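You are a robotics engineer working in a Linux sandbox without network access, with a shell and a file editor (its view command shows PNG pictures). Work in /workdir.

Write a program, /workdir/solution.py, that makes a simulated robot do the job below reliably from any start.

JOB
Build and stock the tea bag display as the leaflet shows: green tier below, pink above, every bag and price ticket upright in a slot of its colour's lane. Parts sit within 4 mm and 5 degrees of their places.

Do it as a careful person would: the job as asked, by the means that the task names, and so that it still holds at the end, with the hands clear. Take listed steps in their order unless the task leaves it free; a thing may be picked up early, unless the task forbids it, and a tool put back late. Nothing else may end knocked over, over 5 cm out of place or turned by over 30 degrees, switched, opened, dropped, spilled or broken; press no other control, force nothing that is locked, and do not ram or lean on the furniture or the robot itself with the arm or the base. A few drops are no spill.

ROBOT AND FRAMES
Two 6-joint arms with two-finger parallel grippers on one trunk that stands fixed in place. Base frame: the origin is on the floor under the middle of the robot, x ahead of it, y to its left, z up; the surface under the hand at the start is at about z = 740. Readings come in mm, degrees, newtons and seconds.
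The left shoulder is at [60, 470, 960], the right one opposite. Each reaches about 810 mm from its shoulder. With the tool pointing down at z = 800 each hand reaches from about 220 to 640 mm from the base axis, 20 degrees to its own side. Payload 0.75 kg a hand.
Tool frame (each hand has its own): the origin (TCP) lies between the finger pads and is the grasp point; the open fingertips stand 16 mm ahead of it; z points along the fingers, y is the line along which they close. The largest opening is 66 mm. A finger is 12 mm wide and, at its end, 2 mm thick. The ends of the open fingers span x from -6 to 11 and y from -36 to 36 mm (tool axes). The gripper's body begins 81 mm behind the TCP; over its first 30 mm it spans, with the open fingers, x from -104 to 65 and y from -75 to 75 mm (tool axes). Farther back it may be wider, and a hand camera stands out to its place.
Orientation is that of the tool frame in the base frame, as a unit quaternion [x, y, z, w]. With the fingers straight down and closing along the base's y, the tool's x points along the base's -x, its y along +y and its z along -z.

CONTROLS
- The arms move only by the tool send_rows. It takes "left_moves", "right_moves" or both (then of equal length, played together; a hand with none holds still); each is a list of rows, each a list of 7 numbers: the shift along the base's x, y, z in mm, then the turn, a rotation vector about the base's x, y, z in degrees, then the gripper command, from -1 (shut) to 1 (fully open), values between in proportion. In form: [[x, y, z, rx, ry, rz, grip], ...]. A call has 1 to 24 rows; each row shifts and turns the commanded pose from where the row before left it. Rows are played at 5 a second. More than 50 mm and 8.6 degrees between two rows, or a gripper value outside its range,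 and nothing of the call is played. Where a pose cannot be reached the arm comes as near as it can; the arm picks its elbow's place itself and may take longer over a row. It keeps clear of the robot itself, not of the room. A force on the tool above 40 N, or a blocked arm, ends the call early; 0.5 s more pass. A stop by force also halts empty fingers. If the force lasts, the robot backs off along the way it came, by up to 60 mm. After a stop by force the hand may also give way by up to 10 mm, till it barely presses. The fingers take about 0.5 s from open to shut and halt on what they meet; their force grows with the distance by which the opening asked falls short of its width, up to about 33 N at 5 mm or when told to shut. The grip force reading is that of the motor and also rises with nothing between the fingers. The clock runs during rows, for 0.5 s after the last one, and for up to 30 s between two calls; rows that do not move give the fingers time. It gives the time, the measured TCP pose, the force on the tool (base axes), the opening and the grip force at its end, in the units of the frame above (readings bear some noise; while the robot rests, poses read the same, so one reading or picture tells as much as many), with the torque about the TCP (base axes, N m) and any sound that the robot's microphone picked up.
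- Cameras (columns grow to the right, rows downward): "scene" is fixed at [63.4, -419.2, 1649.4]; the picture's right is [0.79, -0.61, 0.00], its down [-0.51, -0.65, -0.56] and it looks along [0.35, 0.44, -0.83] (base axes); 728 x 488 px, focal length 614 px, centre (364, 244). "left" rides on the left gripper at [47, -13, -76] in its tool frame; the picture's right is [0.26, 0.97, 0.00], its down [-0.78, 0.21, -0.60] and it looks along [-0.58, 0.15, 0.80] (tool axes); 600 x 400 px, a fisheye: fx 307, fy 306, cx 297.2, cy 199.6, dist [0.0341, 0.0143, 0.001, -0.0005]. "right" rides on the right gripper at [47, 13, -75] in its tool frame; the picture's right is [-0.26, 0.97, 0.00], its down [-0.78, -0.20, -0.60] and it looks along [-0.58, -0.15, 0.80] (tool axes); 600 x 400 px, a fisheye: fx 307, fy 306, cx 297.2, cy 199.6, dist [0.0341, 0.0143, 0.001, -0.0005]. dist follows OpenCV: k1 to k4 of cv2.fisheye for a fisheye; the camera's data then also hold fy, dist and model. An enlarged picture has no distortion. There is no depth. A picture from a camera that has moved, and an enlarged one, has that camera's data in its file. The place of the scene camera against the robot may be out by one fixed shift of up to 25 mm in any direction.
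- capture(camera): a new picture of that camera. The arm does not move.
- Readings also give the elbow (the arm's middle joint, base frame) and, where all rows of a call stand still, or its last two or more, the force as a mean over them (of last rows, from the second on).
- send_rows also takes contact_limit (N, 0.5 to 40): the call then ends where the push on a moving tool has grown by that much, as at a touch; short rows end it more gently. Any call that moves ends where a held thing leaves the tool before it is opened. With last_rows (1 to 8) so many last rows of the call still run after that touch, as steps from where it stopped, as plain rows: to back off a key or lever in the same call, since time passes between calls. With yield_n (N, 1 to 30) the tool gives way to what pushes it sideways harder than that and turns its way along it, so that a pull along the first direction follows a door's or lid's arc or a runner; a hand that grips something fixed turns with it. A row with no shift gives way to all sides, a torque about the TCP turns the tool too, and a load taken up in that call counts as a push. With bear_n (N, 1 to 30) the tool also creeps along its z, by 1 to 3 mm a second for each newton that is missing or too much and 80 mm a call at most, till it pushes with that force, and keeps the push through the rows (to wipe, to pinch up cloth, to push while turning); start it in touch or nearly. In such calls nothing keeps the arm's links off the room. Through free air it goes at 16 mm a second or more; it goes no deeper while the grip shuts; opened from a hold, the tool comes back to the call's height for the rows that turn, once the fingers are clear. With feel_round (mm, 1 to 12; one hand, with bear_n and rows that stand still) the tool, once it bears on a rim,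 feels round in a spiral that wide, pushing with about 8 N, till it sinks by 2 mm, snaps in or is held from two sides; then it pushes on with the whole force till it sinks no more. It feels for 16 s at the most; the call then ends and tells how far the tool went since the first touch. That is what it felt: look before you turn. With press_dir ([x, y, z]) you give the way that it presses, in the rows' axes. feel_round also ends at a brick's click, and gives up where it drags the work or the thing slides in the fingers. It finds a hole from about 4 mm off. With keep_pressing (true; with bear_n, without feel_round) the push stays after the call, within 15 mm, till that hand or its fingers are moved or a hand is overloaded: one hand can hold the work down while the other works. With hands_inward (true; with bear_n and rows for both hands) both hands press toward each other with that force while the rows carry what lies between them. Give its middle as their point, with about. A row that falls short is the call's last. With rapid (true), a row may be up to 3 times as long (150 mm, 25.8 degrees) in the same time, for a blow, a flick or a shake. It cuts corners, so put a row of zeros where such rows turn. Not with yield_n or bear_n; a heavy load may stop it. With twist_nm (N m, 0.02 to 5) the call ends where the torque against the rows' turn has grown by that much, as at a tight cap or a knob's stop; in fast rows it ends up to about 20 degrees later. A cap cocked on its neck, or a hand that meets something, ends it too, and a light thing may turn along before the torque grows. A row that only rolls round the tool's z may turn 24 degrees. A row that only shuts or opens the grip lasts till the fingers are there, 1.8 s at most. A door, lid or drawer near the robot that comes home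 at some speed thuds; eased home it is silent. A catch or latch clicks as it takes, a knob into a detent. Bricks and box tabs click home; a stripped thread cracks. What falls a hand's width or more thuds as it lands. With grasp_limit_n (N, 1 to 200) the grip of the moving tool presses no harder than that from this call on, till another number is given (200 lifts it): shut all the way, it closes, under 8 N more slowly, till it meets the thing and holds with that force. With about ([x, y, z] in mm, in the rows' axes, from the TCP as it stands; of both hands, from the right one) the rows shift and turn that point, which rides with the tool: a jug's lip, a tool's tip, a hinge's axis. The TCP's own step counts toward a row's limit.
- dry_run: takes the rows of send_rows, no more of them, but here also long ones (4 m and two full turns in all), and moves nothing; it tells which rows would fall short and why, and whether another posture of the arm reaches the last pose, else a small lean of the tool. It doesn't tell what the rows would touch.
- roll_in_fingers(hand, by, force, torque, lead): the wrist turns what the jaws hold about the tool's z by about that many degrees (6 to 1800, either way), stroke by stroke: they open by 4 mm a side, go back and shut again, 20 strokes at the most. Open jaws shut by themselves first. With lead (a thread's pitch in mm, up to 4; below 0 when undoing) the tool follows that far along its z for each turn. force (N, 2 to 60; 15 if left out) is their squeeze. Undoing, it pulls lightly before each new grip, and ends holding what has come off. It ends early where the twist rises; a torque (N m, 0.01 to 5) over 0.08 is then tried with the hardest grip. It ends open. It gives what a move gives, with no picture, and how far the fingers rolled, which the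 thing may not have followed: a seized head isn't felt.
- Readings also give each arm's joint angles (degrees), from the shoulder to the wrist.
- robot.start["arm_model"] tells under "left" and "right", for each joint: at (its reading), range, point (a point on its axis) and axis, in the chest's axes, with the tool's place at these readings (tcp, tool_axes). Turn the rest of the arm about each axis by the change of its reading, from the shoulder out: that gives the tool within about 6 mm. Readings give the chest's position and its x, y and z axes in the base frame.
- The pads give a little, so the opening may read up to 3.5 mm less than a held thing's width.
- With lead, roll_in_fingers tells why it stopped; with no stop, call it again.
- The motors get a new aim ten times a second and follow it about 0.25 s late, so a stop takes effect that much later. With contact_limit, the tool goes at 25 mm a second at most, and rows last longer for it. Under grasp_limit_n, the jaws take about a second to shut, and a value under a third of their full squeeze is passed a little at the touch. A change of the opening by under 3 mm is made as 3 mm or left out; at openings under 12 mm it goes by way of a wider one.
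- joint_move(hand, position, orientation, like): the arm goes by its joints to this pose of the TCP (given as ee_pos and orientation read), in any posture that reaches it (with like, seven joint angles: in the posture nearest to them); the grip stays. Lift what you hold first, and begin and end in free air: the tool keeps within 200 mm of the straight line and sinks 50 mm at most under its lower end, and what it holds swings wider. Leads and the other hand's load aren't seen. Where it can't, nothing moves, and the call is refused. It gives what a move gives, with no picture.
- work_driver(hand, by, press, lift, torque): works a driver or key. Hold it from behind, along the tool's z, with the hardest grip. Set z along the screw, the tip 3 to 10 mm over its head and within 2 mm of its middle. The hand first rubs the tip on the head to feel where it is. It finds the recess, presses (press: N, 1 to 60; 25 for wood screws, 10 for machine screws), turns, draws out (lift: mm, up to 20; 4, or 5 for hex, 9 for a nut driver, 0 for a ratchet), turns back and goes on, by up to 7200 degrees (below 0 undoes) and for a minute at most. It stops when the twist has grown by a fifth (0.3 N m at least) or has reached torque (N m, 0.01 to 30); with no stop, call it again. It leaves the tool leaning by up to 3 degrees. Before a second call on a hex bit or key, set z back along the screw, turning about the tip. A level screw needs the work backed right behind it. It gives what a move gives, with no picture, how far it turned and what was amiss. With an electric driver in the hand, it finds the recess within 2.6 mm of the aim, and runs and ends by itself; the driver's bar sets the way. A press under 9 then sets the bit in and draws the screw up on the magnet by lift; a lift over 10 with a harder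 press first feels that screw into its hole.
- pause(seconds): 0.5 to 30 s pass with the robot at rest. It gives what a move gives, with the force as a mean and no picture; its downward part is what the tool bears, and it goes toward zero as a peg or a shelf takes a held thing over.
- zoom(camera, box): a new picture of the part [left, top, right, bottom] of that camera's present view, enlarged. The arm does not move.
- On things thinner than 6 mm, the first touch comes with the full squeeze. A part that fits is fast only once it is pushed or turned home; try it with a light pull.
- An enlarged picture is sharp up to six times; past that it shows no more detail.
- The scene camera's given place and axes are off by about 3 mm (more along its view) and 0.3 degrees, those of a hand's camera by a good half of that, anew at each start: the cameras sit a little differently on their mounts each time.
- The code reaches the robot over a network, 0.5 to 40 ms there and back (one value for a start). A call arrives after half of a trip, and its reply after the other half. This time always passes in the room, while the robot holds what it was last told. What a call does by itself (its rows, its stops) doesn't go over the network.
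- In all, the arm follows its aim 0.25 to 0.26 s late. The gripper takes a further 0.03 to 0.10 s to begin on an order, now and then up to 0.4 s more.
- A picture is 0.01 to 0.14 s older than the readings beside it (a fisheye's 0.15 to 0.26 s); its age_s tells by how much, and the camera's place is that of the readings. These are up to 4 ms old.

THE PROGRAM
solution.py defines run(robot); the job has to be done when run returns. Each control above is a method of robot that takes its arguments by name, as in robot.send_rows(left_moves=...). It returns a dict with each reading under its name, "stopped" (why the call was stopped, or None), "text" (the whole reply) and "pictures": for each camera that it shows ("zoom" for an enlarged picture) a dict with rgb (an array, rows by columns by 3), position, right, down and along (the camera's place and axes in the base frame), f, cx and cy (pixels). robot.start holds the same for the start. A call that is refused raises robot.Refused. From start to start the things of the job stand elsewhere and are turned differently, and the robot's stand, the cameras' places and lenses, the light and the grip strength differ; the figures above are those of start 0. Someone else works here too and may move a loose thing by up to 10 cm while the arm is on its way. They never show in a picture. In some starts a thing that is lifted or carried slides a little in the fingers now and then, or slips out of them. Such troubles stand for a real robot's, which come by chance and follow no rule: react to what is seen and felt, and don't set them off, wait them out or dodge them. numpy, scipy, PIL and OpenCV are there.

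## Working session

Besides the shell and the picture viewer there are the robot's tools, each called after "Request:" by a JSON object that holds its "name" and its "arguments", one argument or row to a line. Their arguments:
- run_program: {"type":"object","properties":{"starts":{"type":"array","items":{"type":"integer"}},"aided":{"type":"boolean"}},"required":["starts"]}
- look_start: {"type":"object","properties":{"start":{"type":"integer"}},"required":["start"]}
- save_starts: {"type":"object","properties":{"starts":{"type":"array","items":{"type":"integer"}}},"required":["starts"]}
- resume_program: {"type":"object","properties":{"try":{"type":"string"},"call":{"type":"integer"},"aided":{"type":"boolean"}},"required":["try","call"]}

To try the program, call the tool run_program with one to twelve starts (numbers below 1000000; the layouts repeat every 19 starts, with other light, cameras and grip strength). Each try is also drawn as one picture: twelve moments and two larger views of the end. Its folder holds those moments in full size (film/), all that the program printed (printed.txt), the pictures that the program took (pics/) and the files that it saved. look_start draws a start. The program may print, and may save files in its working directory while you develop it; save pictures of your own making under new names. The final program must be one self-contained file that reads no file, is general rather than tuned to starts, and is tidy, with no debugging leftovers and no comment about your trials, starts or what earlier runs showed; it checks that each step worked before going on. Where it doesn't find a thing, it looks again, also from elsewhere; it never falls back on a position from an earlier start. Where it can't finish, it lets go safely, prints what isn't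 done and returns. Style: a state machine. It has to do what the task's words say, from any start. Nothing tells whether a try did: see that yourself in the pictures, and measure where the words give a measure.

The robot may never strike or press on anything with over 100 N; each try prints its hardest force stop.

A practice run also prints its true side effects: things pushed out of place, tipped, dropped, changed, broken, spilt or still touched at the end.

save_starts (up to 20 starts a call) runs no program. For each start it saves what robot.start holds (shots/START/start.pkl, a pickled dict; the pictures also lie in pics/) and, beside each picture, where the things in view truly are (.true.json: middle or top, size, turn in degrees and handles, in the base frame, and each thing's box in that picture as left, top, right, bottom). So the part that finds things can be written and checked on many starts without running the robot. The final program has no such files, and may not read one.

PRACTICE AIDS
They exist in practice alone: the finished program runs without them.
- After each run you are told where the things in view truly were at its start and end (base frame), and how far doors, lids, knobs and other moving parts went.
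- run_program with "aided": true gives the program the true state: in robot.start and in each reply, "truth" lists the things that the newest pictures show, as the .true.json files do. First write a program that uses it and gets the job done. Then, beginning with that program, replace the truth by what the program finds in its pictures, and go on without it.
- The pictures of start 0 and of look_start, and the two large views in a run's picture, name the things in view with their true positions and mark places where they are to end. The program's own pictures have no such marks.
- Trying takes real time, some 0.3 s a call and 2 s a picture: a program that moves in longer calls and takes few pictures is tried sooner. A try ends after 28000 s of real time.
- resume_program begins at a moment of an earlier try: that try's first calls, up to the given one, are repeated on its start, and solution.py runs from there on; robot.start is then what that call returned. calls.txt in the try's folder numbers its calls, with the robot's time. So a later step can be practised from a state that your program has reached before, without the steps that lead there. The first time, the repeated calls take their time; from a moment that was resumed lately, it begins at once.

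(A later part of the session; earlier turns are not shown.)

Request:
{"name": "run_program", "arguments": {
  "starts": [148,149,150,151,152,153,154,155,156,157,158,159]
}}

```text
start 148: the program ran to its end; ended at 1501 s after 741 calls; force stops 0; side effects: none; picture: runs/032_start148/film.png
truly, at the start (base frame, mm): green rack tier middle [522.0, -110.0, 761.0], turned -91.0 degrees; pink rack tier middle [360.0, -104.0, 761.0], turned -87.0 degrees; yellow-tagged tea bag middle [348.0, 122.0, 799.0], turned -89.0 degrees; red-tagged tea bag middle [394.0, 123.0, 799.0], turned -89.0 degrees; blue-tagged tea bag middle [440.0, 124.0, 799.0], turned -89.0 degrees; blue-tagged tea bag middle [486.0, 124.0, 799.0], turned -89.0 degrees; yellow-tagged tea bag middle [532.0, 125.0, 799.0], turned -89.0 degrees; red-tagged tea bag middle [578.0, 125.0, 799.0], turned -89.0 degrees; red-tagged tea bag middle [316.0, -340.0, 799.0], turned -94.0 degrees; blue-tagged tea bag middle [361.0, -343.0, 799.0], turned -94.0 degrees; yellow-tagged tea bag middle [407.0, -346.0, 799.0], turned -94.0 degrees; red-tagged tea bag middle [453.0, -349.0, 799.0], turned -94.0 degrees; yellow-tagged tea bag middle [499.0, -353.0, 799.0], turned -94.0 degrees; blue-tagged tea bag middle [545.0, -356.0, 799.0], turned -94.0 degrees; rack post middle [543.0, -486.0, 815.0], turned -74.0 degrees; rack post middle [589.0, -472.0, 815.0], turned -74.0 degrees
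truly, at the end (base frame, mm): green rack tier middle [360.0, -98.0, 761.0], turned -89.0 degrees; pink rack tier middle [360.0, -99.0, 900.0], turned -89.0 degrees; yellow-tagged tea bag middle [335.0, -99.0, 954.0], turned -89.0 degrees; red-tagged tea bag middle [334.0, -17.0, 816.0], turned -89.0 degrees; blue-tagged tea bag middle [337.0, -179.0, 954.0], turned -89.0 degrees; blue-tagged tea bag middle [336.0, -181.0, 816.0], turned -89.0 degrees; yellow-tagged tea bag middle [335.0, -98.0, 816.0], turned -89.0 degrees; red-tagged tea bag middle [383.0, -15.0, 954.0], turned -89.0 degrees; red-tagged tea bag middle [385.0, -14.0, 816.0], turned -90.0 degrees; blue-tagged tea bag middle [388.0, -179.0, 816.0], turned -89.0 degrees; yellow-tagged tea bag middle [384.0, -97.0, 816.0], turned -89.0 degrees; red-tagged tea bag middle [334.0, -17.0, 954.0], turned -89.0 degrees; yellow-tagged tea bag middle [385.0, -98.0, 954.0], turned -89.0 degrees; blue-tagged tea bag middle [388.0, -180.0, 954.0], turned -89.0 degrees; rack post middle [307.0, 46.0, 829.0], turned -67.0 degrees; rack post middle [408.0, 47.0, 829.0], turned 51.0 degrees
Setback: the yellow price ticket does not go in
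The display is built and stocked.

start 149: the program ran to its end; ended at 1113 s after 559 calls; force stops 0; side effects: none; picture: runs/032_start149/film.png
truly, at the start (base frame, mm): green rack tier middle [535.0, 3.0, 761.0], turned -91.0 degrees; pink rack tier middle [372.0, 0.0, 761.0], turned -86.0 degrees; yellow-tagged tea bag middle [365.0, 239.0, 799.0], turned -91.0 degrees; red-tagged tea bag middle [411.0, 238.0, 799.0], turned -91.0 degrees; blue-tagged tea bag middle [457.0, 237.0, 799.0], turned -91.0 degrees; blue-tagged tea bag middle [503.0, 235.0, 799.0], turned -91.0 degrees; yellow-tagged tea bag middle [549.0, 234.0, 799.0], turned -91.0 degrees; red-tagged tea bag middle [595.0, 233.0, 799.0], turned -91.0 degrees; red-tagged tea bag middle [328.0, -257.0, 799.0], turned -85.0 degrees; blue-tagged tea bag middle [374.0, -253.0, 799.0], turned -85.0 degrees; yellow-tagged tea bag middle [420.0, -249.0, 799.0], turned -85.0 degrees; red-tagged tea bag middle [466.0, -245.0, 799.0], turned -85.0 degrees; yellow-tagged tea bag middle [512.0, -241.0, 799.0], turned -85.0 degrees; blue-tagged tea bag middle [557.0, -237.0, 799.0], turned -85.0 degrees; rack post middle [499.0, -383.0, 815.0], turned -58.0 degrees; rack post middle [539.0, -358.0, 815.0], turned -58.0 degrees
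truly, at the end (base frame, mm): green rack tier middle [367.0, -4.0, 761.0], turned -90.0 degrees; pink rack tier middle [367.0, -4.0, 900.0], turned -90.0 degrees; yellow-tagged tea bag middle [342.0, -5.0, 816.0], turned -90.0 degrees; red-tagged tea bag middle [342.0, 78.0, 954.0], turned -90.0 degrees; blue-tagged tea bag middle [344.0, -88.0, 816.0], turned -90.0 degrees; blue-tagged tea bag middle [391.0, -87.0, 816.0], turned -90.0 degrees; yellow-tagged tea bag middle [341.0, -3.0, 954.0], turned -90.0 degrees; red-tagged tea bag middle [392.0, 78.0, 954.0], turned -90.0 degrees; red-tagged tea bag middle [393.0, 80.0, 816.0], turned -90.0 degrees; blue-tagged tea bag middle [342.0, -86.0, 954.0], turned -90.0 degrees; yellow-tagged tea bag middle [393.0, -3.0, 816.0], turned -90.0 degrees; red-tagged tea bag middle [344.0, 79.0, 816.0], turned -90.0 degrees; yellow-tagged tea bag middle [392.0, -3.0, 954.0], turned -90.0 degrees; blue-tagged tea bag middle [394.0, -86.0, 954.0], turned -90.0 degrees; rack post middle [418.0, -149.0, 829.0], turned 20.0 degrees; rack post middle [317.0, -150.0, 829.0], turned 41.0 degrees
Setback: the green tier is not where it was
The display is built and stocked.

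start 150: the program ran to its end; ended at 1175 s after 588 calls; force stops 0; side effects: none; picture: runs/032_start150/film.png
truly, at the start (base frame, mm): green rack tier middle [535.0, 100.0, 761.0], turned -90.0 degrees; pink rack tier middle [349.0, 103.0, 761.0], turned -91.0 degrees; yellow-tagged tea bag middle [347.0, 347.0, 799.0], turned -88.0 degrees; red-tagged tea bag middle [393.0, 349.0, 799.0], turned -88.0 degrees; blue-tagged tea bag middle [439.0, 350.0, 799.0], turned -88.0 degrees; blue-tagged tea bag middle [485.0, 351.0, 799.0], turned -88.0 degrees; yellow-tagged tea bag middle [531.0, 352.0, 799.0], turned -88.0 degrees; red-tagged tea bag middle [577.0, 354.0, 799.0], turned -88.0 degrees; red-tagged tea bag middle [359.0, -125.0, 799.0], turned -91.0 degrees; blue-tagged tea bag middle [405.0, -126.0, 799.0], turned -91.0 degrees; yellow-tagged tea bag middle [451.0, -126.0, 799.0], turned -91.0 degrees; red-tagged tea bag middle [497.0, -126.0, 799.0], turned -91.0 degrees; yellow-tagged tea bag middle [543.0, -127.0, 799.0], turned -91.0 degrees; blue-tagged tea bag middle [589.0, -127.0, 799.0], turned -91.0 degrees; rack post middle [382.0, -219.0, 815.0], turned -116.0 degrees; rack post middle [425.0, -240.0, 815.0], turned -116.0 degrees
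truly, at the end (base frame, mm): green rack tier middle [347.0, 96.0, 761.0], turned -90.0 degrees; pink rack tier middle [347.0, 96.0, 900.0], turned -90.0 degrees; yellow-tagged tea bag middle [372.0, 96.0, 954.0], turned -90.0 degrees; red-tagged tea bag middle [371.0, 179.0, 954.0], turned -90.0 degrees; blue-tagged tea bag middle [322.0, 12.0, 954.0], turned -90.0 degrees; blue-tagged tea bag middle [322.0, 13.0, 816.0], turned -90.0 degrees; yellow-tagged tea bag middle [322.0, 95.0, 954.0], turned -90.0 degrees; red-tagged tea bag middle [372.0, 179.0, 816.0], turned -90.0 degrees; red-tagged tea bag middle [323.0, 177.0, 954.0], turned -90.0 degrees; blue-tagged tea bag middle [371.0, 14.0, 816.0], turned -89.0 degrees; red-tagged tea bag middle [323.0, 178.0, 816.0], turned -90.0 degrees; blue-tagged tea bag middle [373.0, 12.0, 954.0], turned -90.0 degrees; rack post middle [297.0, 241.0, 829.0], turned 108.0 degrees; rack post middle [297.0, -50.0, 829.0], turned -109.0 degrees; rack post middle [397.0, -49.0, 829.0], turned -149.0 degrees; red price ticket middle [289.0, 178.0, 930.0], turned -88.0 degrees
The display is built and stocked.

start 151: the program ran to its end; ended at 1129 s after 568 calls; force stops 0; side effects: none; picture: runs/032_start151/film.png
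truly, at the start (base frame, mm): green rack tier middle [539.0, -73.0, 761.0], turned -97.0 degrees; pink rack tier middle [357.0, -78.0, 761.0], turned -90.0 degrees; yellow-tagged tea bag middle [332.0, 208.0, 799.0], turned -88.0 degrees; red-tagged tea bag middle [378.0, 210.0, 799.0], turned -88.0 degrees; blue-tagged tea bag middle [424.0, 211.0, 799.0], turned -88.0 degrees; blue-tagged tea bag middle [470.0, 212.0, 799.0], turned -88.0 degrees; yellow-tagged tea bag middle [516.0, 214.0, 799.0], turned -88.0 degrees; red-tagged tea bag middle [562.0, 215.0, 799.0], turned -88.0 degrees; red-tagged tea bag middle [338.0, -313.0, 799.0], turned -89.0 degrees; blue-tagged tea bag middle [384.0, -312.0, 799.0], turned -89.0 degrees; yellow-tagged tea bag middle [430.0, -311.0, 799.0], turned -89.0 degrees; red-tagged tea bag middle [476.0, -310.0, 799.0], turned -89.0 degrees; yellow-tagged tea bag middle [522.0, -308.0, 799.0], turned -89.0 degrees; blue-tagged tea bag middle [568.0, -307.0, 799.0], turned -89.0 degrees; rack post middle [520.0, -438.0, 815.0], turned -115.0 degrees; rack post middle [564.0, -458.0, 815.0], turned -115.0 degrees
truly, at the end (base frame, mm): green rack tier middle [359.0, -10.0, 761.0], turned -90.0 degrees; pink rack tier middle [360.0, -9.0, 900.0], turned -90.0 degrees; yellow-tagged tea bag middle [335.0, -9.0, 816.0], turned -90.0 degrees; red-tagged tea bag middle [385.0, 72.0, 954.0], turned -90.0 degrees; blue-tagged tea bag middle [335.0, -95.0, 816.0], turned -90.0 degrees; blue-tagged tea bag middle [386.0, -93.0, 816.0], turned -90.0 degrees; yellow-tagged tea bag middle [385.0, -11.0, 816.0], turned -90.0 degrees; red-tagged tea bag middle [334.0, 73.0, 954.0], turned -91.0 degrees; red-tagged tea bag middle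 [335.0, 74.0, 816.0], turned -90.0 degrees; blue-tagged tea bag middle [335.0, -91.0, 954.0], turned -90.0 degrees; yellow-tagged tea bag middle [336.0, -10.0, 954.0], turned -90.0 degrees; red-tagged tea bag middle [385.0, 74.0, 816.0], turned -90.0 degrees; yellow-tagged tea bag middle [385.0, -8.0, 954.0], turned -90.0 degrees; blue-tagged tea bag middle [385.0, -91.0, 954.0], turned -90.0 degrees; rack post middle [409.0, 135.0, 829.0], turned 40.0 degrees; rack post middle [308.0, 135.0, 829.0], turned 80.0 degrees
Setback: the right arm was stopped: stopped in row 10 (right hand): the held thing left the tool; the commanded pose is now the measured one
The display is built and stocked.

start 152: the program ran to its end; ended at 1147 s after 582 calls; force stops 0; side effects: none; picture: runs/032_start152/film.png
truly, at the start (base frame, mm): green rack tier middle [539.0, 53.0, 761.0], turned -88.0 degrees; pink rack tier middle [365.0, 39.0, 761.0], turned -91.0 degrees; yellow-tagged tea bag middle [355.0, 312.0, 799.0], turned -90.0 degrees; red-tagged tea bag middle [401.0, 312.0, 799.0], turned -90.0 degrees; blue-tagged tea bag middle [447.0, 312.0, 799.0], turned -90.0 degrees; blue-tagged tea bag middle [493.0, 312.0, 799.0], turned -90.0 degrees; yellow-tagged tea bag middle [539.0, 312.0, 799.0], turned -90.0 degrees; red-tagged tea bag middle [585.0, 312.0, 799.0], turned -90.0 degrees; red-tagged tea bag middle [310.0, -192.0, 799.0], turned -91.0 degrees; blue-tagged tea bag middle [356.0, -193.0, 799.0], turned -91.0 degrees; yellow-tagged tea bag middle [402.0, -193.0, 799.0], turned -91.0 degrees; red-tagged tea bag middle [448.0, -194.0, 799.0], turned -91.0 degrees; yellow-tagged tea bag middle [494.0, -195.0, 799.0], turned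 -91.0 degrees; blue-tagged tea bag middle [540.0, -195.0, 799.0], turned -91.0 degrees; rack post middle [378.0, -319.0, 815.0], turned -58.0 degrees; rack post middle [418.0, -294.0, 815.0], turned -58.0 degrees
truly, at the end (base frame, mm): green rack tier middle [366.0, 28.0, 761.0], turned -91.0 degrees; pink rack tier middle [366.0, 28.0, 900.0], turned -91.0 degrees; yellow-tagged tea bag middle [341.0, 27.0, 954.0], turned -91.0 degrees; red-tagged tea bag middle [392.0, 110.0, 954.0], turned -91.0 degrees; blue-tagged tea bag middle [341.0, -55.0, 816.0], turned -90.0 degrees; blue-tagged tea bag middle [391.0, -57.0, 816.0], turned -90.0 degrees; yellow-tagged tea bag middle [391.0, 27.0, 954.0], turned -91.0 degrees; red-tagged tea bag middle [343.0, 110.0, 954.0], turned -90.0 degrees; red-tagged tea bag middle [393.0, 112.0, 816.0], turned -91.0 degrees; blue-tagged tea bag middle [391.0, -54.0, 954.0], turned -91.0 degrees; yellow-tagged tea bag middle [342.0, 29.0, 816.0], turned -90.0 degrees; red-tagged tea bag middle [343.0, 111.0, 816.0], turned -91.0 degrees; yellow-tagged tea bag middle [393.0, 29.0, 816.0], turned -91.0 degrees; blue-tagged tea bag middle [340.0, -55.0, 954.0], turned -91.0 degrees; rack post middle [415.0, -117.0, 829.0], turned 40.0 degrees; rack post middle [318.0, 174.0, 829.0], turned 99.0 degrees
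The display is built and stocked.

start 153: the program ran to its end; ended at 712 s after 353 calls; force stops 0; side effects: none; picture: runs/032_start153/film.png
truly, at the start (base frame, mm): green rack tier middle [531.0, -35.0, 761.0], turned -85.0 degrees; pink rack tier middle [352.0, -31.0, 761.0], turned -90.0 degrees; yellow-tagged tea bag middle [325.0, 200.0, 799.0], turned -86.0 degrees; red-tagged tea bag middle [371.0, 204.0, 799.0], turned -86.0 degrees; blue-tagged tea bag middle [417.0, 207.0, 799.0], turned -86.0 degrees; blue-tagged tea bag middle [463.0, 211.0, 799.0], turned -86.0 degrees; yellow-tagged tea bag middle [509.0, 214.0, 799.0], turned -86.0 degrees; red-tagged tea bag middle [555.0, 218.0, 799.0], turned -86.0 degrees; red-tagged tea bag middle [348.0, -289.0, 799.0], turned -89.0 degrees; blue-tagged tea bag middle [394.0, -288.0, 799.0], turned -89.0 degrees; yellow-tagged tea bag middle [440.0, -287.0, 799.0], turned -89.0 degrees; red-tagged tea bag middle [486.0, -286.0, 799.0], turned -89.0 degrees; yellow-tagged tea bag middle [532.0, -285.0, 799.0], turned -89.0 degrees; blue-tagged tea bag middle [578.0, -284.0, 799.0], turned -89.0 degrees; rack post middle [564.0, -415.0, 815.0], turned -99.0 degrees; rack post middle [612.0, -422.0, 815.0], turned -99.0 degrees
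truly, at the end (base frame, mm): green rack tier middle [351.0, -22.0, 761.0], turned -90.0 degrees; pink rack tier middle [565.0, -36.0, 761.0], turned -90.0 degrees; yellow-tagged tea bag middle [325.0, -22.0, 816.0], turned -89.0 degrees; red-tagged tea bag middle [371.0, 204.0, 799.0], turned -86.0 degrees; blue-tagged tea bag middle [326.0, -105.0, 816.0], turned -89.0 degrees; blue-tagged tea bag middle [379.0, -106.0, 816.0], turned -89.0 degrees; yellow-tagged tea bag middle [377.0, -22.0, 816.0], turned -89.0 degrees; red-tagged tea bag middle [554.0, 218.0, 799.0], turned -86.0 degrees; red-tagged tea bag middle [327.0, 61.0, 816.0], turned -90.0 degrees; blue-tagged tea bag middle [394.0, -288.0, 799.0], turned -89.0 degrees; yellow-tagged tea bag middle [440.0, -287.0, 799.0], turned -89.0 degrees; red-tagged tea bag middle [376.0, 62.0, 816.0], turned -90.0 degrees; yellow-tagged tea bag middle [532.0, -285.0, 799.0], turned -89.0 degrees; blue-tagged tea bag middle [578.0, -284.0, 799.0], turned -89.0 degrees; rack post middle [400.0, 124.0, 829.0], turned 11.0 degrees; rack post middle [302.0, -167.0, 829.0], turned -149.0 degrees
Setback: the left arm was stopped: stopped in row 9 (left hand): the held thing left the tool; the commanded pose is now the measured one
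Setback: the pink tier is not where it was
Setback: the pink tier or its place is out of reach
Setback: the pink tier or its place is out of reach
Setback: the pink tier or its place is out of reach
Setback: the pink tier or its place is out of reach
Setback: the pink tier or its place is out of reach
Setback: the pink tier or its place is out of reach
Setback: the pink tier or its place is out of reach
Setback: the pink tier or its place is out of reach
Setback: the pink tier or its place is out of reach
Setback: the pink tier or its place is out of reach
Setback: the pink tier or its place is out of reach
Not done: pink tier on the posts (0 of 1 in place); pink tier's bags (0 of 6 in place); price tickets (0 of 3 in place)

start 154: the program ran to its end; ended at 1087 s after 550 calls; force stops 0; side effects: none; picture: runs/032_start154/film.png
truly, at the start (base frame, mm): green rack tier middle [538.0, -13.0, 761.0], turned -87.0 degrees; pink rack tier middle [362.0, -2.0, 761.0], turned -86.0 degrees; yellow-tagged tea bag middle [333.0, 260.0, 799.0], turned -93.0 degrees; red-tagged tea bag middle [379.0, 257.0, 799.0], turned -93.0 degrees; blue-tagged tea bag middle [425.0, 255.0, 799.0], turned -93.0 degrees; blue-tagged tea bag middle [471.0, 253.0, 799.0], turned -93.0 degrees; yellow-tagged tea bag middle [517.0, 251.0, 799.0], turned -93.0 degrees; red-tagged tea bag middle [563.0, 249.0, 799.0], turned -93.0 degrees; red-tagged tea bag middle [361.0, -252.0, 799.0], turned -88.0 degrees; blue-tagged tea bag middle [407.0, -251.0, 799.0], turned -88.0 degrees; yellow-tagged tea bag middle [453.0, -249.0, 799.0], turned -88.0 degrees; red-tagged tea bag middle [499.0, -248.0, 799.0], turned -88.0 degrees; yellow-tagged tea bag middle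 [545.0, -246.0, 799.0], turned -88.0 degrees; blue-tagged tea bag middle [591.0, -245.0, 799.0], turned -88.0 degrees; rack post middle [441.0, -345.0, 815.0], turned -89.0 degrees; rack post middle [489.0, -345.0, 815.0], turned -89.0 degrees
truly, at the end (base frame, mm): green rack tier middle [360.0, -5.0, 761.0], turned -91.0 degrees; pink rack tier middle [360.0, -6.0, 900.0], turned -91.0 degrees; yellow-tagged tea bag middle [387.0, -6.0, 816.0], turned -91.0 degrees; red-tagged tea bag middle [386.0, 75.0, 954.0], turned -91.0 degrees; blue-tagged tea bag middle [336.0, -88.0, 816.0], turned -91.0 degrees; blue-tagged tea bag middle [384.0, -89.0, 816.0], turned -91.0 degrees; yellow-tagged tea bag middle [337.0, -5.0, 954.0], turned -91.0 degrees; red-tagged tea bag middle [337.0, 77.0, 954.0], turned -91.0 degrees; red-tagged tea bag middle [385.0, 79.0, 816.0], turned -91.0 degrees; blue-tagged tea bag middle [334.0, -88.0, 954.0], turned -90.0 degrees; yellow-tagged tea bag middle [335.0, -5.0, 816.0], turned -91.0 degrees; red-tagged tea bag middle [337.0, 78.0, 816.0], turned -91.0 degrees; yellow-tagged tea bag middle [385.0, -5.0, 954.0], turned -91.0 degrees; blue-tagged tea bag middle [384.0, -88.0, 954.0], turned -91.0 degrees; rack post middle [312.0, 141.0, 829.0], turned 89.0 degrees; rack post middle [408.0, -151.0, 829.0], turned 9.0 degrees
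Setback: the green tier is not where it was
The display is built and stocked.

start 155: the program ran to its end; ended at 1108 s after 564 calls; force stops 0; side effects: none; picture: runs/032_start155/film.png
truly, at the start (base frame, mm): green rack tier middle [570.0, -67.0, 761.0], turned -89.0 degrees; pink rack tier middle [409.0, -41.0, 761.0], turned -92.0 degrees; yellow-tagged tea bag middle [391.0, 195.0, 799.0], turned -87.0 degrees; red-tagged tea bag middle [437.0, 198.0, 799.0], turned -87.0 degrees; blue-tagged tea bag middle [483.0, 200.0, 799.0], turned -87.0 degrees; blue-tagged tea bag middle [529.0, 203.0, 799.0], turned -87.0 degrees; yellow-tagged tea bag middle [575.0, 205.0, 799.0], turned -87.0 degrees; red-tagged tea bag middle [621.0, 208.0, 799.0], turned -87.0 degrees; red-tagged tea bag middle [375.0, -300.0, 799.0], turned -89.0 degrees; blue-tagged tea bag middle [421.0, -299.0, 799.0], turned -89.0 degrees; yellow-tagged tea bag middle [467.0, -297.0, 799.0], turned -89.0 degrees; red-tagged tea bag middle [513.0, -296.0, 799.0], turned -89.0 degrees; yellow-tagged tea bag middle [559.0, -295.0, 799.0], turned -89.0 degrees; blue-tagged tea bag middle [605.0, -294.0, 799.0], turned -89.0 degrees; rack post middle [592.0, -436.0, 815.0], turned -98.0 degrees; rack post middle [640.0, -442.0, 815.0], turned -98.0 degrees
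truly, at the end (base frame, mm): green rack tier middle [410.0, -26.0, 761.0], turned -90.0 degrees; pink rack tier middle [410.0, -25.0, 900.0], turned -90.0 degrees; yellow-tagged tea bag middle [384.0, -25.0, 954.0], turned -89.0 degrees; red-tagged tea bag middle [385.0, 58.0, 954.0], turned -90.0 degrees; blue-tagged tea bag middle [385.0, -107.0, 816.0], turned -90.0 degrees; blue-tagged tea bag middle [435.0, -107.0, 816.0], turned -90.0 degrees; yellow-tagged tea bag middle [385.0, -27.0, 816.0], turned -90.0 degrees; red-tagged tea bag middle [436.0, 58.0, 954.0], turned -90.0 degrees; red-tagged tea bag middle [385.0, 57.0, 816.0], turned -90.0 degrees; blue-tagged tea bag middle [384.0, -107.0, 954.0], turned -90.0 degrees; red-tagged tea bag middle [435.0, 57.0, 816.0], turned -90.0 degrees; yellow-tagged tea bag middle [435.0, -25.0, 954.0], turned -90.0 degrees; blue-tagged tea bag middle [435.0, -110.0, 954.0], turned -90.0 degrees; rack post middle [460.0, 119.0, 829.0], turned 12.0 degrees; rack post middle [359.0, 120.0, 829.0], turned 70.0 degrees; rack post middle [460.0, -171.0, 829.0], turned 11.0 degrees
The display is built and stocked.

start 156: the program ran to its end; ended at 1098 s after 550 calls; force stops 0; side effects: none; picture: runs/032_start156/film.png
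truly, at the start (base frame, mm): green rack tier middle [535.0, -50.0, 761.0], turned -90.0 degrees; pink rack tier middle [376.0, -46.0, 761.0], turned -90.0 degrees; yellow-tagged tea bag middle [324.0, 211.0, 799.0], turned -97.0 degrees; red-tagged tea bag middle [370.0, 205.0, 799.0], turned -97.0 degrees; blue-tagged tea bag middle [416.0, 200.0, 799.0], turned -97.0 degrees; blue-tagged tea bag middle [461.0, 195.0, 799.0], turned -97.0 degrees; yellow-tagged tea bag middle [507.0, 189.0, 799.0], turned -97.0 degrees; red-tagged tea bag middle [553.0, 184.0, 799.0], turned -97.0 degrees; red-tagged tea bag middle [309.0, -273.0, 799.0], turned -91.0 degrees; blue-tagged tea bag middle [355.0, -273.0, 799.0], turned -91.0 degrees; yellow-tagged tea bag middle [401.0, -274.0, 799.0], turned -91.0 degrees; red-tagged tea bag middle [447.0, -275.0, 799.0], turned -91.0 degrees; yellow-tagged tea bag middle [493.0, -276.0, 799.0], turned -91.0 degrees; blue-tagged tea bag middle [539.0, -277.0, 799.0], turned -91.0 degrees; rack post middle [369.0, -384.0, 815.0], turned -112.0 degrees; rack post middle [414.0, -402.0, 815.0], turned -112.0 degrees
truly, at the end (base frame, mm): green rack tier middle [384.0, -14.0, 761.0], turned -90.0 degrees; pink rack tier middle [385.0, -14.0, 900.0], turned -90.0 degrees; red-tagged tea bag middle [410.0, 69.0, 954.0], turned -89.0 degrees; blue-tagged tea bag middle [360.0, -98.0, 816.0], turned -90.0 degrees; blue-tagged tea bag middle [411.0, -97.0, 816.0], turned -90.0 degrees; red-tagged tea bag middle [359.0, 69.0, 954.0], turned -90.0 degrees; red-tagged tea bag middle [409.0, 69.0, 816.0], turned -90.0 degrees; blue-tagged tea bag middle [410.0, -96.0, 954.0], turned -90.0 degrees; yellow-tagged tea bag middle [359.0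, -13.0, 954.0], turned -90.0 degrees; red-tagged tea bag middle [359.0, 69.0, 816.0], turned -90.0 degrees; yellow-tagged tea bag middle [409.0, -14.0, 954.0], turned -90.0 degrees; blue-tagged tea bag middle [360.0, -96.0, 954.0], turned -90.0 degrees; rack post middle [434.0, 131.0, 829.0], turned 40.0 degrees; rack post middle [333.0, 131.0, 829.0], turned 100.0 degrees; rack post middle [436.0, -159.0, 829.0], turned 20.0 degrees; rack post middle [335.0, -159.0, 829.0], turned -60.0 degrees
The display is built and stocked.

start 157: the program ran to its end; ended at 1156 s after 579 calls; force stops 0; side effects: none; picture: runs/032_start157/film.png
truly, at the start (base frame, mm): green rack tier middle [535.0, 50.0, 761.0], turned -90.0 degrees; pink rack tier middle [380.0, 49.0, 761.0], turned -90.0 degrees; yellow-tagged tea bag middle [313.0, 313.0, 799.0], turned -93.0 degrees; red-tagged tea bag middle [359.0, 311.0, 799.0], turned -93.0 degrees; blue-tagged tea bag middle [405.0, 308.0, 799.0], turned -93.0 degrees; blue-tagged tea bag middle [451.0, 306.0, 799.0], turned -93.0 degrees; yellow-tagged tea bag middle [497.0, 303.0, 799.0], turned -93.0 degrees; red-tagged tea bag middle [543.0, 300.0, 799.0], turned -93.0 degrees; red-tagged tea bag middle [309.0, -191.0, 799.0], turned -87.0 degrees; blue-tagged tea bag middle [355.0, -188.0, 799.0], turned -87.0 degrees; yellow-tagged tea bag middle [401.0, -186.0, 799.0], turned -87.0 degrees; red-tagged tea bag middle [447.0, -183.0, 799.0], turned -87.0 degrees; yellow-tagged tea bag middle [493.0, -181.0, 799.0], turned -87.0 degrees; blue-tagged tea bag middle [539.0, -178.0, 799.0], turned -87.0 degrees; rack post middle [486.0, -332.0, 815.0], turned -83.0 degrees; rack post middle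 [533.0, -327.0, 815.0], turned -83.0 degrees
truly, at the end (base frame, mm): green rack tier middle [381.0, 38.0, 761.0], turned -90.0 degrees; pink rack tier middle [382.0, 37.0, 900.0], turned -90.0 degrees; yellow-tagged tea bag middle [406.0, 36.0, 954.0], turned -90.0 degrees; red-tagged tea bag middle [407.0, 120.0, 954.0], turned -90.0 degrees; blue-tagged tea bag middle [357.0, -45.0, 816.0], turned -90.0 degrees; blue-tagged tea bag middle [406.0, -46.0, 816.0], turned -90.0 degrees; yellow-tagged tea bag middle [357.0, 36.0, 954.0], turned -90.0 degrees; red-tagged tea bag middle [408.0, 120.0, 816.0], turned -90.0 degrees; red-tagged tea bag middle [357.0, 120.0, 954.0], turned -91.0 degrees; blue-tagged tea bag middle [357.0, -46.0, 954.0], turned -90.0 degrees; yellow-tagged tea bag middle [356.0, 38.0, 816.0], turned -90.0 degrees; red-tagged tea bag middle [356.0, 120.0, 816.0], turned -90.0 degrees; yellow-tagged tea bag middle [407.0, 40.0, 816.0], turned -90.0 degrees; blue-tagged tea bag middle [407.0, -46.0, 954.0], turned -90.0 degrees; rack post middle [332.0, -107.0, 829.0], turned -10.0 degrees; rack post middle [431.0, -107.0, 829.0], turned 30.0 degrees
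The display is built and stocked.

start 158: the program ran to its end; ended at 1092 s after 545 calls; force stops 0; side effects: none; picture: runs/032_start158/film.png
truly, at the start (base frame, mm): green rack tier middle [530.0, -40.0, 761.0], turned -93.0 degrees; pink rack tier middle [360.0, -30.0, 761.0], turned -93.0 degrees; yellow-tagged tea bag middle [403.0, 197.0, 799.0], turned -87.0 degrees; red-tagged tea bag middle [449.0, 200.0, 799.0], turned -87.0 degrees; blue-tagged tea bag middle [495.0, 203.0, 799.0], turned -87.0 degrees; blue-tagged tea bag middle [541.0, 206.0, 799.0], turned -87.0 degrees; yellow-tagged tea bag middle [587.0, 208.0, 799.0], turned -87.0 degrees; red-tagged tea bag middle [633.0, 211.0, 799.0], turned -87.0 degrees; red-tagged tea bag middle [358.0, -293.0, 799.0], turned -92.0 degrees; blue-tagged tea bag middle [404.0, -295.0, 799.0], turned -92.0 degrees; yellow-tagged tea bag middle [450.0, -297.0, 799.0], turned -92.0 degrees; red-tagged tea bag middle [496.0, -298.0, 799.0], turned -92.0 degrees; yellow-tagged tea bag middle [542.0, -300.0, 799.0], turned -92.0 degrees; blue-tagged tea bag middle [588.0, -302.0, 799.0], turned -92.0 degrees; rack post middle [520.0, -394.0, 815.0], turned -84.0 degrees; rack post middle [568.0, -389.0, 815.0], turned -84.0 degrees
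truly, at the end (base frame, mm): green rack tier middle [358.0, -24.0, 761.0], turned -90.0 degrees; pink rack tier middle [359.0, -24.0, 900.0], turned -90.0 degrees; yellow-tagged tea bag middle [334.0, -24.0, 816.0], turned -90.0 degrees; red-tagged tea bag middle [334.0, 59.0, 954.0], turned -91.0 degrees; blue-tagged tea bag middle [333.0, -107.0, 816.0], turned -90.0 degrees; blue-tagged tea bag middle [383.0, -108.0, 816.0], turned -90.0 degrees; yellow-tagged tea bag middle [384.0, -24.0, 816.0], turned -90.0 degrees; red-tagged tea bag middle [385.0, 59.0, 954.0], turned -90.0 degrees; red-tagged tea bag middle [333.0, 59.0, 816.0], turned -90.0 degrees; blue-tagged tea bag middle [334.0, -106.0, 954.0], turned -90.0 degrees; yellow-tagged tea bag middle [335.0, -22.0, 954.0], turned -90.0 degrees; red-tagged tea bag middle [384.0, 59.0, 816.0], turned -91.0 degrees; yellow-tagged tea bag middle [382.0, -24.0, 954.0], turned -90.0 degrees; blue-tagged tea bag middle [383.0, -105.0, 954.0], turned -90.0 degrees; rack post middle [310.0, 121.0, 829.0], turned 89.0 degrees; rack post middle [409.0, 120.0, 829.0], turned 49.0 degrees
Setback: the pink tier is not where it was
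The display is built and stocked.

start 159: the program ran to its end; ended at 1159 s after 582 calls; force stops 0; side effects: none; picture: runs/032_start159/film.png
truly, at the start (base frame, mm): green rack tier middle [539.0, 97.0, 761.0], turned -99.0 degrees; pink rack tier middle [353.0, 85.0, 761.0], turned -87.0 degrees; yellow-tagged tea bag middle [310.0, 355.0, 799.0], turned -96.0 degrees; red-tagged tea bag middle [356.0, 351.0, 799.0], turned -96.0 degrees; blue-tagged tea bag middle [402.0, 346.0, 799.0], turned -96.0 degrees; blue-tagged tea bag middle [448.0, 341.0, 799.0], turned -96.0 degrees; yellow-tagged tea bag middle [494.0, 337.0, 799.0], turned -96.0 degrees; red-tagged tea bag middle [539.0, 332.0, 799.0], turned -96.0 degrees; red-tagged tea bag middle [330.0, -145.0, 799.0], turned -90.0 degrees; blue-tagged tea bag middle [376.0, -145.0, 799.0], turned -90.0 degrees; yellow-tagged tea bag middle [422.0, -145.0, 799.0], turned -90.0 degrees; red-tagged tea bag middle [468.0, -145.0, 799.0], turned -90.0 degrees; yellow-tagged tea bag middle [514.0, -145.0, 799.0], turned -90.0 degrees; blue-tagged tea bag middle [560.0, -145.0, 799.0], turned -90.0 degrees; rack post middle [467.0, -280.0, 815.0], turned -87.0 degrees; rack post middle [515.0, -278.0, 815.0], turned -87.0 degrees
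truly, at the end (base frame, mm): green rack tier middle [349.0, 75.0, 761.0], turned -90.0 degrees; pink rack tier middle [350.0, 75.0, 900.0], turned -90.0 degrees; yellow-tagged tea bag middle [324.0, 75.0, 954.0], turned -91.0 degrees; red-tagged tea bag middle [376.0, 157.0, 954.0], turned -91.0 degrees; blue-tagged tea bag middle [376.0, -7.0, 816.0], turned -90.0 degrees; blue-tagged tea bag middle [326.0, -8.0, 816.0], turned -90.0 degrees; yellow-tagged tea bag middle [374.0, 72.0, 954.0], turned -91.0 degrees; red-tagged tea bag middle [376.0, 157.0, 816.0], turned -90.0 degrees; red-tagged tea bag middle [326.0, 159.0, 954.0], turned -90.0 degrees; blue-tagged tea bag middle [323.0, -7.0, 954.0], turned -90.0 degrees; yellow-tagged tea bag middle [324.0, 76.0, 816.0], turned -90.0 degrees; red-tagged tea bag middle [326.0, 157.0, 816.0], turned -90.0 degrees; blue-tagged tea bag middle [375.0, -9.0, 954.0], turned -90.0 degrees; rack post middle [300.0, 220.0, 829.0], turned 49.0 degrees; rack post middle [399.0, -70.0, 829.0], turned 50.0 degrees; rack post middle [299.0, -69.0, 829.0], turned -70.0 degrees
The display is built and stocked.
```

```bash
cd /workdir && grep -n "TASK.*tier\|^!\|located.*tier" runs/032_start153/log.txt | cut -c1-200 | head -20; n=$(grep -n '^!' runs/032_start153/log.txt | head -1 | cut -d: -f1); sed -n "$((n-14)),$((n+45))p" runs/032_start153/log.txt | cut -c1-190
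```

```text
4:   located pink tier [341.9 -28.    1.9] ['pink [154 165]']
21:   located green tier [529.1 -36.4   4.7] ['green [144 186]']
29:TASK left pink tier from [349.4 -31.9 740. ] to [493.4 -16.9 740. ] Grip(tilt=28, camera_above=True, offset=0) cost 4.5 t=57.0
40:!Trouble('the left arm was stopped: stopped in row 9 (left hand): the held thing left the tool; the commanded pose is now the measured one')
47:   located pink tier [342.9 -30.   -0.8] ['pink [279 339]']
48:TASK left pink tier from [342.9 -30.  740. ] to [493.4 -16.9 740. ] Grip(tilt=28, camera_above=True, offset=0) cost 4.6 t=95.0
61:TASK right green tier from [528.3 -36.8 740. ] to [349.4 -22.9 740. ] Grip(tilt=22, camera_above=True, offset=-11) cost 4.7 t=127.3
331:TASK right pink tier from [494.  -17.8 740. ] to [350.  -21.5 879. ] Grip(tilt=22, camera_above=True, offset=0) cost 3.3 t=651.4
335:!Trouble('the pink tier is not where it was')
341:   located pink tier [563.5 -35.5  -0.2] ['pink [180 211]']
342:TASK left pink tier from [563.5 -35.5 740. ] to [350.1 -21.4 879. ] Grip(tilt=0, camera_above=True, offset=0) cost inf t=676.8
343:!Trouble('the pink tier or its place is out of reach')
346:TASK left pink tier from [563.5 -35.5 740. ] to [350.1 -21.4 879. ] Grip(tilt=0, camera_above=True, offset=0) cost inf t=683.8
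347:!Trouble('the pink tier or its place is out of reach')
350:TASK left pink tier from [563.5 -35.5 740. ] to [350.1 -21.4 879. ] Grip(tilt=0, camera_above=True, offset=0) cost inf t=688.0
351:!Trouble('the pink tier or its place is out of reach')
354:TASK left pink tier from [563.5 -35.5 740. ] to [350.1 -21.4 879. ] Grip(tilt=0, camera_above=True, offset=0) cost inf t=691.7
355:!Trouble('the pink tier or its place is out of reach')
357:TASK left pink tier from [563.5 -35.5 740. ] to [350.1 -21.4 879. ] Grip(tilt=0, camera_above=True, offset=0) cost inf t=693.6
358:!Trouble('the pink tier or its place is out of reach')
   look 8 c31 0.1s hand [-0.5  0.6  0.3 -0.2 -0.1  0. ] all [241 256] 
   move c33 r by [-79.9 -81.1  -1.1] off [ 0.3 -0.1  1.  -0.  -0.1  0. ] f [ 8.3 -3.5  1.2] o 65.9 
   look 9 c34 0.1s hand [-0.2  0.6  0.3  0.1 -0.3  0.1] all [178 180] 
TASK left pink tier from [349.4 -31.9 740. ] to [493.4 -16.9 740. ] Grip(tilt=28, camera_above=True, offset=0) cost 4.5 t=57.0
   move c37 r by [-180.    19.7   78.5] off [-1.2  0.9 -0.1  0.2 -0.4  0.1] f [ 3.9 -0.3  3.2] o 65.9 
   move c40 l by [  83.4 -527.6 -306.9] off [ 1.7 -0.5  1.1 -0.4  0.4  0.6] f [-4.3  5.4  2.5] o 42.9 
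   look 10 c41 0.1s hand [-1.4 -0.5  2.3 -0.2 -0.2 -0. ] all [261 352] part [251 323] seat [349.  -31.9 740.    0.    0.    0.3] BAD green tier[10 18]
  grasp c41
   move c42 l by [ -0.7   0.9 -35.5] off [-1.2 -0.5 -0.9  0.1  0.2 -0.3] f [-5.5  7.3  3.2] o 42.9 
   opening 30.0 21.9
  check_grip c43
   look 11 c44 0.2s hand [-0.8 -0.6 -0.2  0.  -0.1 -0. ] all [215 248] part [209 242] inhand [-0.   1.5  0.9 -0.1  0.3  0. ] sd [0.2 0.5 0.5] 
  lift c44
   REPLY send_rows ['stopped in row 9 (left hand): the held thing left the tool; the commanded pose is now the measured one'] stopped in row 9 (left hand): the held thing left the tool; the 
!Trouble('the left arm was stopped: stopped in row 9 (left hand): the held thing left the tool; the commanded pose is now the measured one')
  recover c45
   move c48 l by [-0.  0. 35.] off [-0.6  2.6 -9.1  1.   0.2  0.1] f [ 0.   0.5 -5.2] o 43.3 
  search c48
   move c51 l by [-74.7 531.5 286.6] off [-2.  -1.8  0.4  0.2 -0.2 -0.3] f [ 4.6 -0.5  1.8] o 43.3 
   move c53 r by [  77.6  449.1 -169.1] off [ 0.1  0.2 -0.3 -0.2  0.  -0.1] f [-4.7 -6.3 -0.1] o 65.9 
   look 12 c54 0.1s hand [-0.1  0.9 -0.5  0.4 -0.  -0.2] all [147 151] 
   located pink tier [342.9 -30.   -0.8] ['pink [279 339]']
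TASK left pink tier from [342.9 -30.  740. ] to [493.4 -16.9 740. ] Grip(tilt=28, camera_above=True, offset=0) cost 4.6 t=95.0
   move c56 r by [ -75.4 -449.8  169.3] off [-1.3  1.  -0.8  0.   0.1  0.3] f [2.9 0.2 1.1] o 65.9 
   move c59 l by [  75.7 -528.6 -308. ] off [-0.3 -0.1  1.   0.1 -0.2  0.1] f [-6.1  7.9  1.9] o 43.3 
   look 13 c60 0.1s hand [-0.5  0.6  0.5 -0.  -0.2 -0.2] all [247 337] part [238 304] seat [342.8 -30.3 740.    0.    0.   -0.8] BAD green tier[ 9 18] caddy[ 0 15]
  grasp c60
   move c61 l by [  0.6  -0.8 -33.4] off [ 0.8 -0.8  0.  -0.  -0.1 -0. ] f [-4.5  4.5  3.1] o 43.3 
   opening 30.0 22.3
  check_grip c62
   look 14 c63 0.2s hand [-0.  -0.   0.  -0.1 -0.2 -0.1] all [205 254] part [200 249] inhand [-0.   1.   0.1 -0.2  0.3 -0.1] sd [0.2 0.4 0.4] 
  lift c63
   move c64 l by [ 0. -0. 32.] off [ -2.2   2.9 -11.4   1.    0.6  -0.3] f [-1.   1.1 -7.3] o 30.0 
   look 15 c65 0.2s hand [ 0.1  0.   0.1  0.  -0.1 -0. ] all [216 260] part [208 252] inhand [-0.   1.   0.  -0.5  0.4  0. ] sd [0.2 0.4 0.4] 
   move c68 l by [-72.3 528.8 317.8] off [-1.7 -0.3  1.2  0.3 -0.4 -0.1] f [6.  0.4 1.9] o 30.0 
TASK right green tier from [528.3 -36.8 740. ] to [349.4 -22.9 740. ] Grip(tilt=22, camera_above=True, offset=-11) cost 4.7 t=127.3
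   move c72 r by [ 261.9  451.6 -307.1] off [ 2.3  0.1  2.8  0.2 -0.5  0.2] f [-1.  -0.5  2.7] o 42.9 
   look 16 c73 0.1s hand [-0.4 -0.2 -0.4  0.1 -0.   0.1] all [214 250] part [213 249] seat [528.3 -36.7 740.    0.    0.    4.7] 
  grasp c73
   move c74 r by [ -1.9   0.2 -34.4] off [-0.3  2.2  1.   0.3 -0.2  0.2] f [ 4.1  3.2 -0.2] o 42.9 
   move c75 r by [ 0.3 -2.2 -1. ] off [ 0.  -0.3 -0.5 -0.2 -0.   0.1] f [3.4 3.5 1. ] o 42.9 
   opening 30.0 22.1
  check_grip c76
   look 17 c77 0.2s hand [-0.4 -0.   0.3  0.1 -0.1  0.1] all [ 96 131] part [ 96 131] inhand [-0.   0.6  0.5  0.   0.1 -0. ] sd [0.3 0.5 0.5] 
  lift c77
   move c78 r by [ 0.  0. 32.] off [ -4.5  -3.7 -17.1  -0.9   1.2  -0.1] f [ 2.9  1.8 -5.6] o 30.0 
   look 18 c79 0.2s hand [ 0.  -0.  -0.   0.1 -0.   0. ] all [143 188] part [143 188] inhand [ 0.   0.6  0.5  0.   0.2 -0.1] sd [0.2 0.5 0.5] 
  carry c79
   move c82 r by [-175.2   17.7   -0.7] off [-1.5 -1.9 -6.6 -0.5  0.7 -0.2] f [ 6.5  5.5 -6.6] o 30.0 
  align c82
   look 19 c83 0.3s hand [-0.   0.  -0.   0.2 -0.1  0.1] all [117 188] part [117 188] inhand [ 0.   0.5  0.4  0.2  0.2 -0.2] sd [0.3 0.5 0.5] 
  insert c83
   move c84 r by [  1.5   1.9 -12. ] off [-1.  -0.3  2.8  0.1  0.3 -0.4] f [-4.7 -7.4  7.3] o 30.0 
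   move c85 r by [ 1.   0.3 -3.1] off [-0.   0.2  3.1 -0.   0.  -0.1] f [-3.9 -8.   7.6] o 30.0 
  release c85
   move c87 r by [ 0.  0. 32.] off [ 0.9 -0.4 -0.9 -0.3 -0.2 -0.1] f [ 1.   0.2 -4.5] o 42.9 
  verify c87
   look 20 c88 0.1s hand [-0.  -0.2  0.4  0.2 -0.1 -0. ] all [227 261] part [227 259] seat [-0.1  0.2  0.   0.   0.   0. ] 
  carry c88
   move c91 r by [ -80.6 -466.3  310.6] off [-2.8  0.9  1.3 -0.1 -0.2 -0.2] f [4.1 0.  2.9] o 42.9 
```

```bash
cd /workdir && cat src/e_plan.py
```

```text
# ---------------------------------------------------------------- keeping clear

def skin(low, high, spacing):
    """Points all over the surface of a box."""
    axes = [np.linspace(a, b, int(np.ceil((b - a) / spacing)) + 1) for a, b in zip(low, high)]
    grid = np.stack(np.meshgrid(*axes, indexing="ij"), -1).reshape(-1, 3)
    return grid[(np.isclose(grid, low) | np.isclose(grid, high)).any(1)]


FINGERTIP = (11, 0, 16)
HAND_BODY = np.vstack([skin((-20, -75, -105), (20, 75, -81), 19), skin((20, -26, -100), (65, 26, -75), 18),
                       skin((-106, -28, -150), (-20, 28, -103), 20), skin((-119, -28, -150), (-106, 28, -114), 19)])


def hand_points(opening):
    """Points on the gripper, in tool axes."""
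    fingers = []
    for z in (16, 8, 0, -10, -20, -32, -44, -56, -68):
        grown, thick = min((16 - z) / 71, 1), min(2 + 0.4 * (16 - z), 25)
        for x in np.linspace(-6 - 24 * grown, 11 + 19 * grown, 2 + int(3 * grown)):
            fingers += [(x, side * (opening / 2 + y), z) for side in (1, -1) for y in (0, thick)]
    return np.vstack([fingers, HAND_BODY])


def hull_points(thing):
    hull = thing.hull
    if len(hull.cylinders):
        radius, angles = hull.cylinders[0, 2], np.arange(8) * np.pi / 4
        return np.array([(radius * np.cos(a), radius * np.sin(a), z)
                         for a in angles for z in np.linspace(hull.low[2], hull.high[2], 10)])
    return np.vstack([skin(low, high, 15) for low, high in zip(hull.lows, hull.highs)])


def distances(things, points, radii=0.0, cap=30.0):
    """From each ball to the table or the nearest hull, up to a cap."""
    radii = np.broadcast_to(radii, len(points))
    nearest = np.minimum(points[:, 2] - TABLE_Z - radii, cap)
    for thing in things:
        hull, world = thing.hull, thing.world()
        half = np.abs(world[:3, :3]) @ (hull.high - hull.low) / 2 + cap
        off = np.abs(points - apply(world, hull.middle))
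        near = np.flatnonzero((off - half).max(1) < radii)
        if len(near):
            local = apply(inverse(world), points[near])[:, None]
            out = np.maximum(hull.lows - local, local - hull.highs)
            if len(hull.cylinders):
                out[..., 0] = np.linalg.norm(local[..., :2], axis=-1) - hull.cylinders[:, 2]
                out[..., 1] = -np.inf
            apart = np.linalg.norm(np.maximum(out, 0), axis=-1) + np.minimum(out.max(-1), 0)
            nearest[near] = np.minimum(nearest[near], apart.min(1) - radii[near])
    return nearest


def clearances(arm, postures, points, things):
    """For each posture, how near the forearm and the points (tool axes) come to anything."""
    along = np.array([[0, 0.6, 0.4, 0], [0, 0.4, 0.6, 0], [0, 0.2, 0.8, 0], [0, 0, 1, 0], [0, 0, 0.7, 0.3]])
    radii = np.r_[30, 30, 38, 42, 38, np.zeros(len(points))]
    chains = [arm.link.chain(q) for q in postures]
    balls = np.concatenate([np.vstack([along @ joints, apply(tool, points)]) for joints, tool, _ in chains])
    return distances(things, balls, np.tile(radii, len(chains))).reshape(len(chains), -1).min(1)


def sweep(start, goal):
    return np.linspace(start, goal, int(np.abs((goal - start) * (6, 6, 4, 2, 2, 2)).max() / 9) + 2)


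def exits_from(arm, tool):
    """Ways out of a pose: none, straight ones, and a rise after which the shoulder lifts the arm."""
    home = unit((arm.link.shoulder - tool[:3, 3]) * (1, 1, 0))
    asides = [np.zeros(3)] + [way * far for way in (home, np.array([-1.0, 0, 0])) for far in (50, 110)]
    asides += [np.array([0, side * 70.0, 0]) for side in (1, -1)]
    heights = (0, 25, 45, 65, 90, 125, 170)
    lines = [arm.line(tool, shifted(tool, aside + UP * up)) for aside in asides for up in heights]
    lifts = [np.vstack([line, sweep(line[-1], line[-1] - (0, by, 0, 0, 0, 0))[1:]])
             for line in lines[:3] if line is not None for by in (7, 14, 22)]
    return [arm.joints_for(tool)[None]] + [line for line in lines[1:] if line is not None] + lifts


def find_route(arm, goal, points, things):
    """Stretches of joint angles that take the tool to the goal pose, clear of all things."""
    ends = [arm.tool(), goal]
    if arm.link.slack(arm.joints_for(goal)) < 0.6:
        raise Trouble(f"the {arm.name} cannot reach")
    exits = [exits_from(arm, end) for end in ends]
    at_ends = clearances(arm, [ways[0][0] for ways in exits], points, things) - 1.0
    straight = arm.line(*ends)
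    if straight is not None and norm(gap(*ends)[:3]) < 150:
        if clearances(arm, straight, points, things).min() >= min(*at_ends, 8):
            return [straight]

    @functools.cache
    def room(end, index):
        return clearances(arm, exits[end][index], points, things)

    def exit_clear(end, index, margin):
        return room(end, index).min() >= min(at_ends[end], margin, 8) and (index == 0 or room(end, index)[-1] >= margin)

    def length(pair):
        out, back = exits[0][pair[0]], exits[1][pair[1]]
        steps = np.diff([out[0], out[-1], back[-1], back[0]], axis=0) * (6, 5, 3, 1, 1, 1)
        return np.linalg.norm(steps, axis=1).sum() + 40 * np.count_nonzero(pair)

    pairs = sorted(itertools.product(*(range(len(ways)) for ways in exits)), key=length)
    for margin, tries in ((22, 120), (10, 600), (4, 2000)):
        usable = (pair for pair in pairs if exit_clear(0, pair[0], margin) and exit_clear(1, pair[1], margin))
        for first, last in itertools.islice(usable, tries):
            across = sweep(exits[0][first][-1], exits[1][last][-1])
            ramp = np.arange(len(across)) * 2.0
            need = np.minimum(np.minimum(at_ends[0] + ramp + 99 * first, at_ends[1] + ramp[::-1] + 99 * last), margin)
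            if all((clearances(arm, across[part], points, things) >= need[part]).all()
                   for part in (slice(None, None, 6), slice(None))):
                return [s for s in (exits[0][first], across, exits[1][last][::-1]) if len(s) > 1]
    raise Trouble(f"the {arm.name} finds no free way")


# ---------------------------------------------------------------- choosing a grip

@dataclass(frozen=True)
class Grip:
    """A pinch of a part's faces, with the wrist tilted to the arm's own side in their plane."""

    tilt: float
    camera_above: bool
    offset: float

    def in_part(self, kind, arm):
        down = turn("z", arm.outward * (90 if self.camera_above else -90)) @ np.diag([-1.0, 1, -1])
        return pose((0, self.offset, kind.grip_height), turn("x", -arm.outward * self.tilt) @ down)

    def cost(self):
        view = ((self.tilt - 22) / 22) ** 2 if self.camera_above else 3 + (self.tilt / 25) ** 2
        return view + (max(self.tilt - 35, 0) / 7) ** 2 + (self.offset / 18) ** 2


def grips_for(kind):
    return [Grip(tilt, above, offset) for offset in kind.offsets for above in (True, False)
            for tilt in (0, 8, 15, 22, 28, 34, 40, 45, 50) if tilt <= kind.steepest]


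def grip_costs(arm, spot, things=None):
    """For each grip: how ill it suits a part or a seat, and the best turn of the part's frame.

    A round part may be spun; a part that is picked up may be tipped towards the robot in its slot.
    """
    kind, grips, points = spot.kind, grips_for(spot.kind), hand_points(spot.opening)
    angles = list(itertools.product(kind.spins, kind.leans if isinstance(spot, Thing) else (0,)))
    turns = np.array([pose(rot=turn("z", about) @ turn("y", -lean)) for about, lean in angles])
    costs = np.full((len(grips), len(turns)), np.inf)
    for i, grip in enumerate(grips):
        found = []
        for j, (_, lean) in enumerate(angles):
            tool = spot.stance() @ turns[j] @ grip.in_part(kind, arm)
            postures = [arm.link.solve(t) for t in (tool, shifted(tool, UP * kind.rise))]
            slack = min(arm.link.slack(q) for q in postures)
            if slack > 1.2:
                found.append((6 / slack + lean + (postures[0][3] / 60) ** 2 + (postures[0][5] / 200) ** 2, j, postures))
        for cost, j, postures in sorted(found, key=lambda f: f[0])[:None if things else 1]:
            if cost < costs[i].min():
                room = clearances(arm, postures, points, things).min() if things else 30.0
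                costs[i, j] = cost + 16 / (room + 1 - kind.room) if room > kind.room else np.inf
    return costs.min(1), turns[costs.argmin(1)]
```

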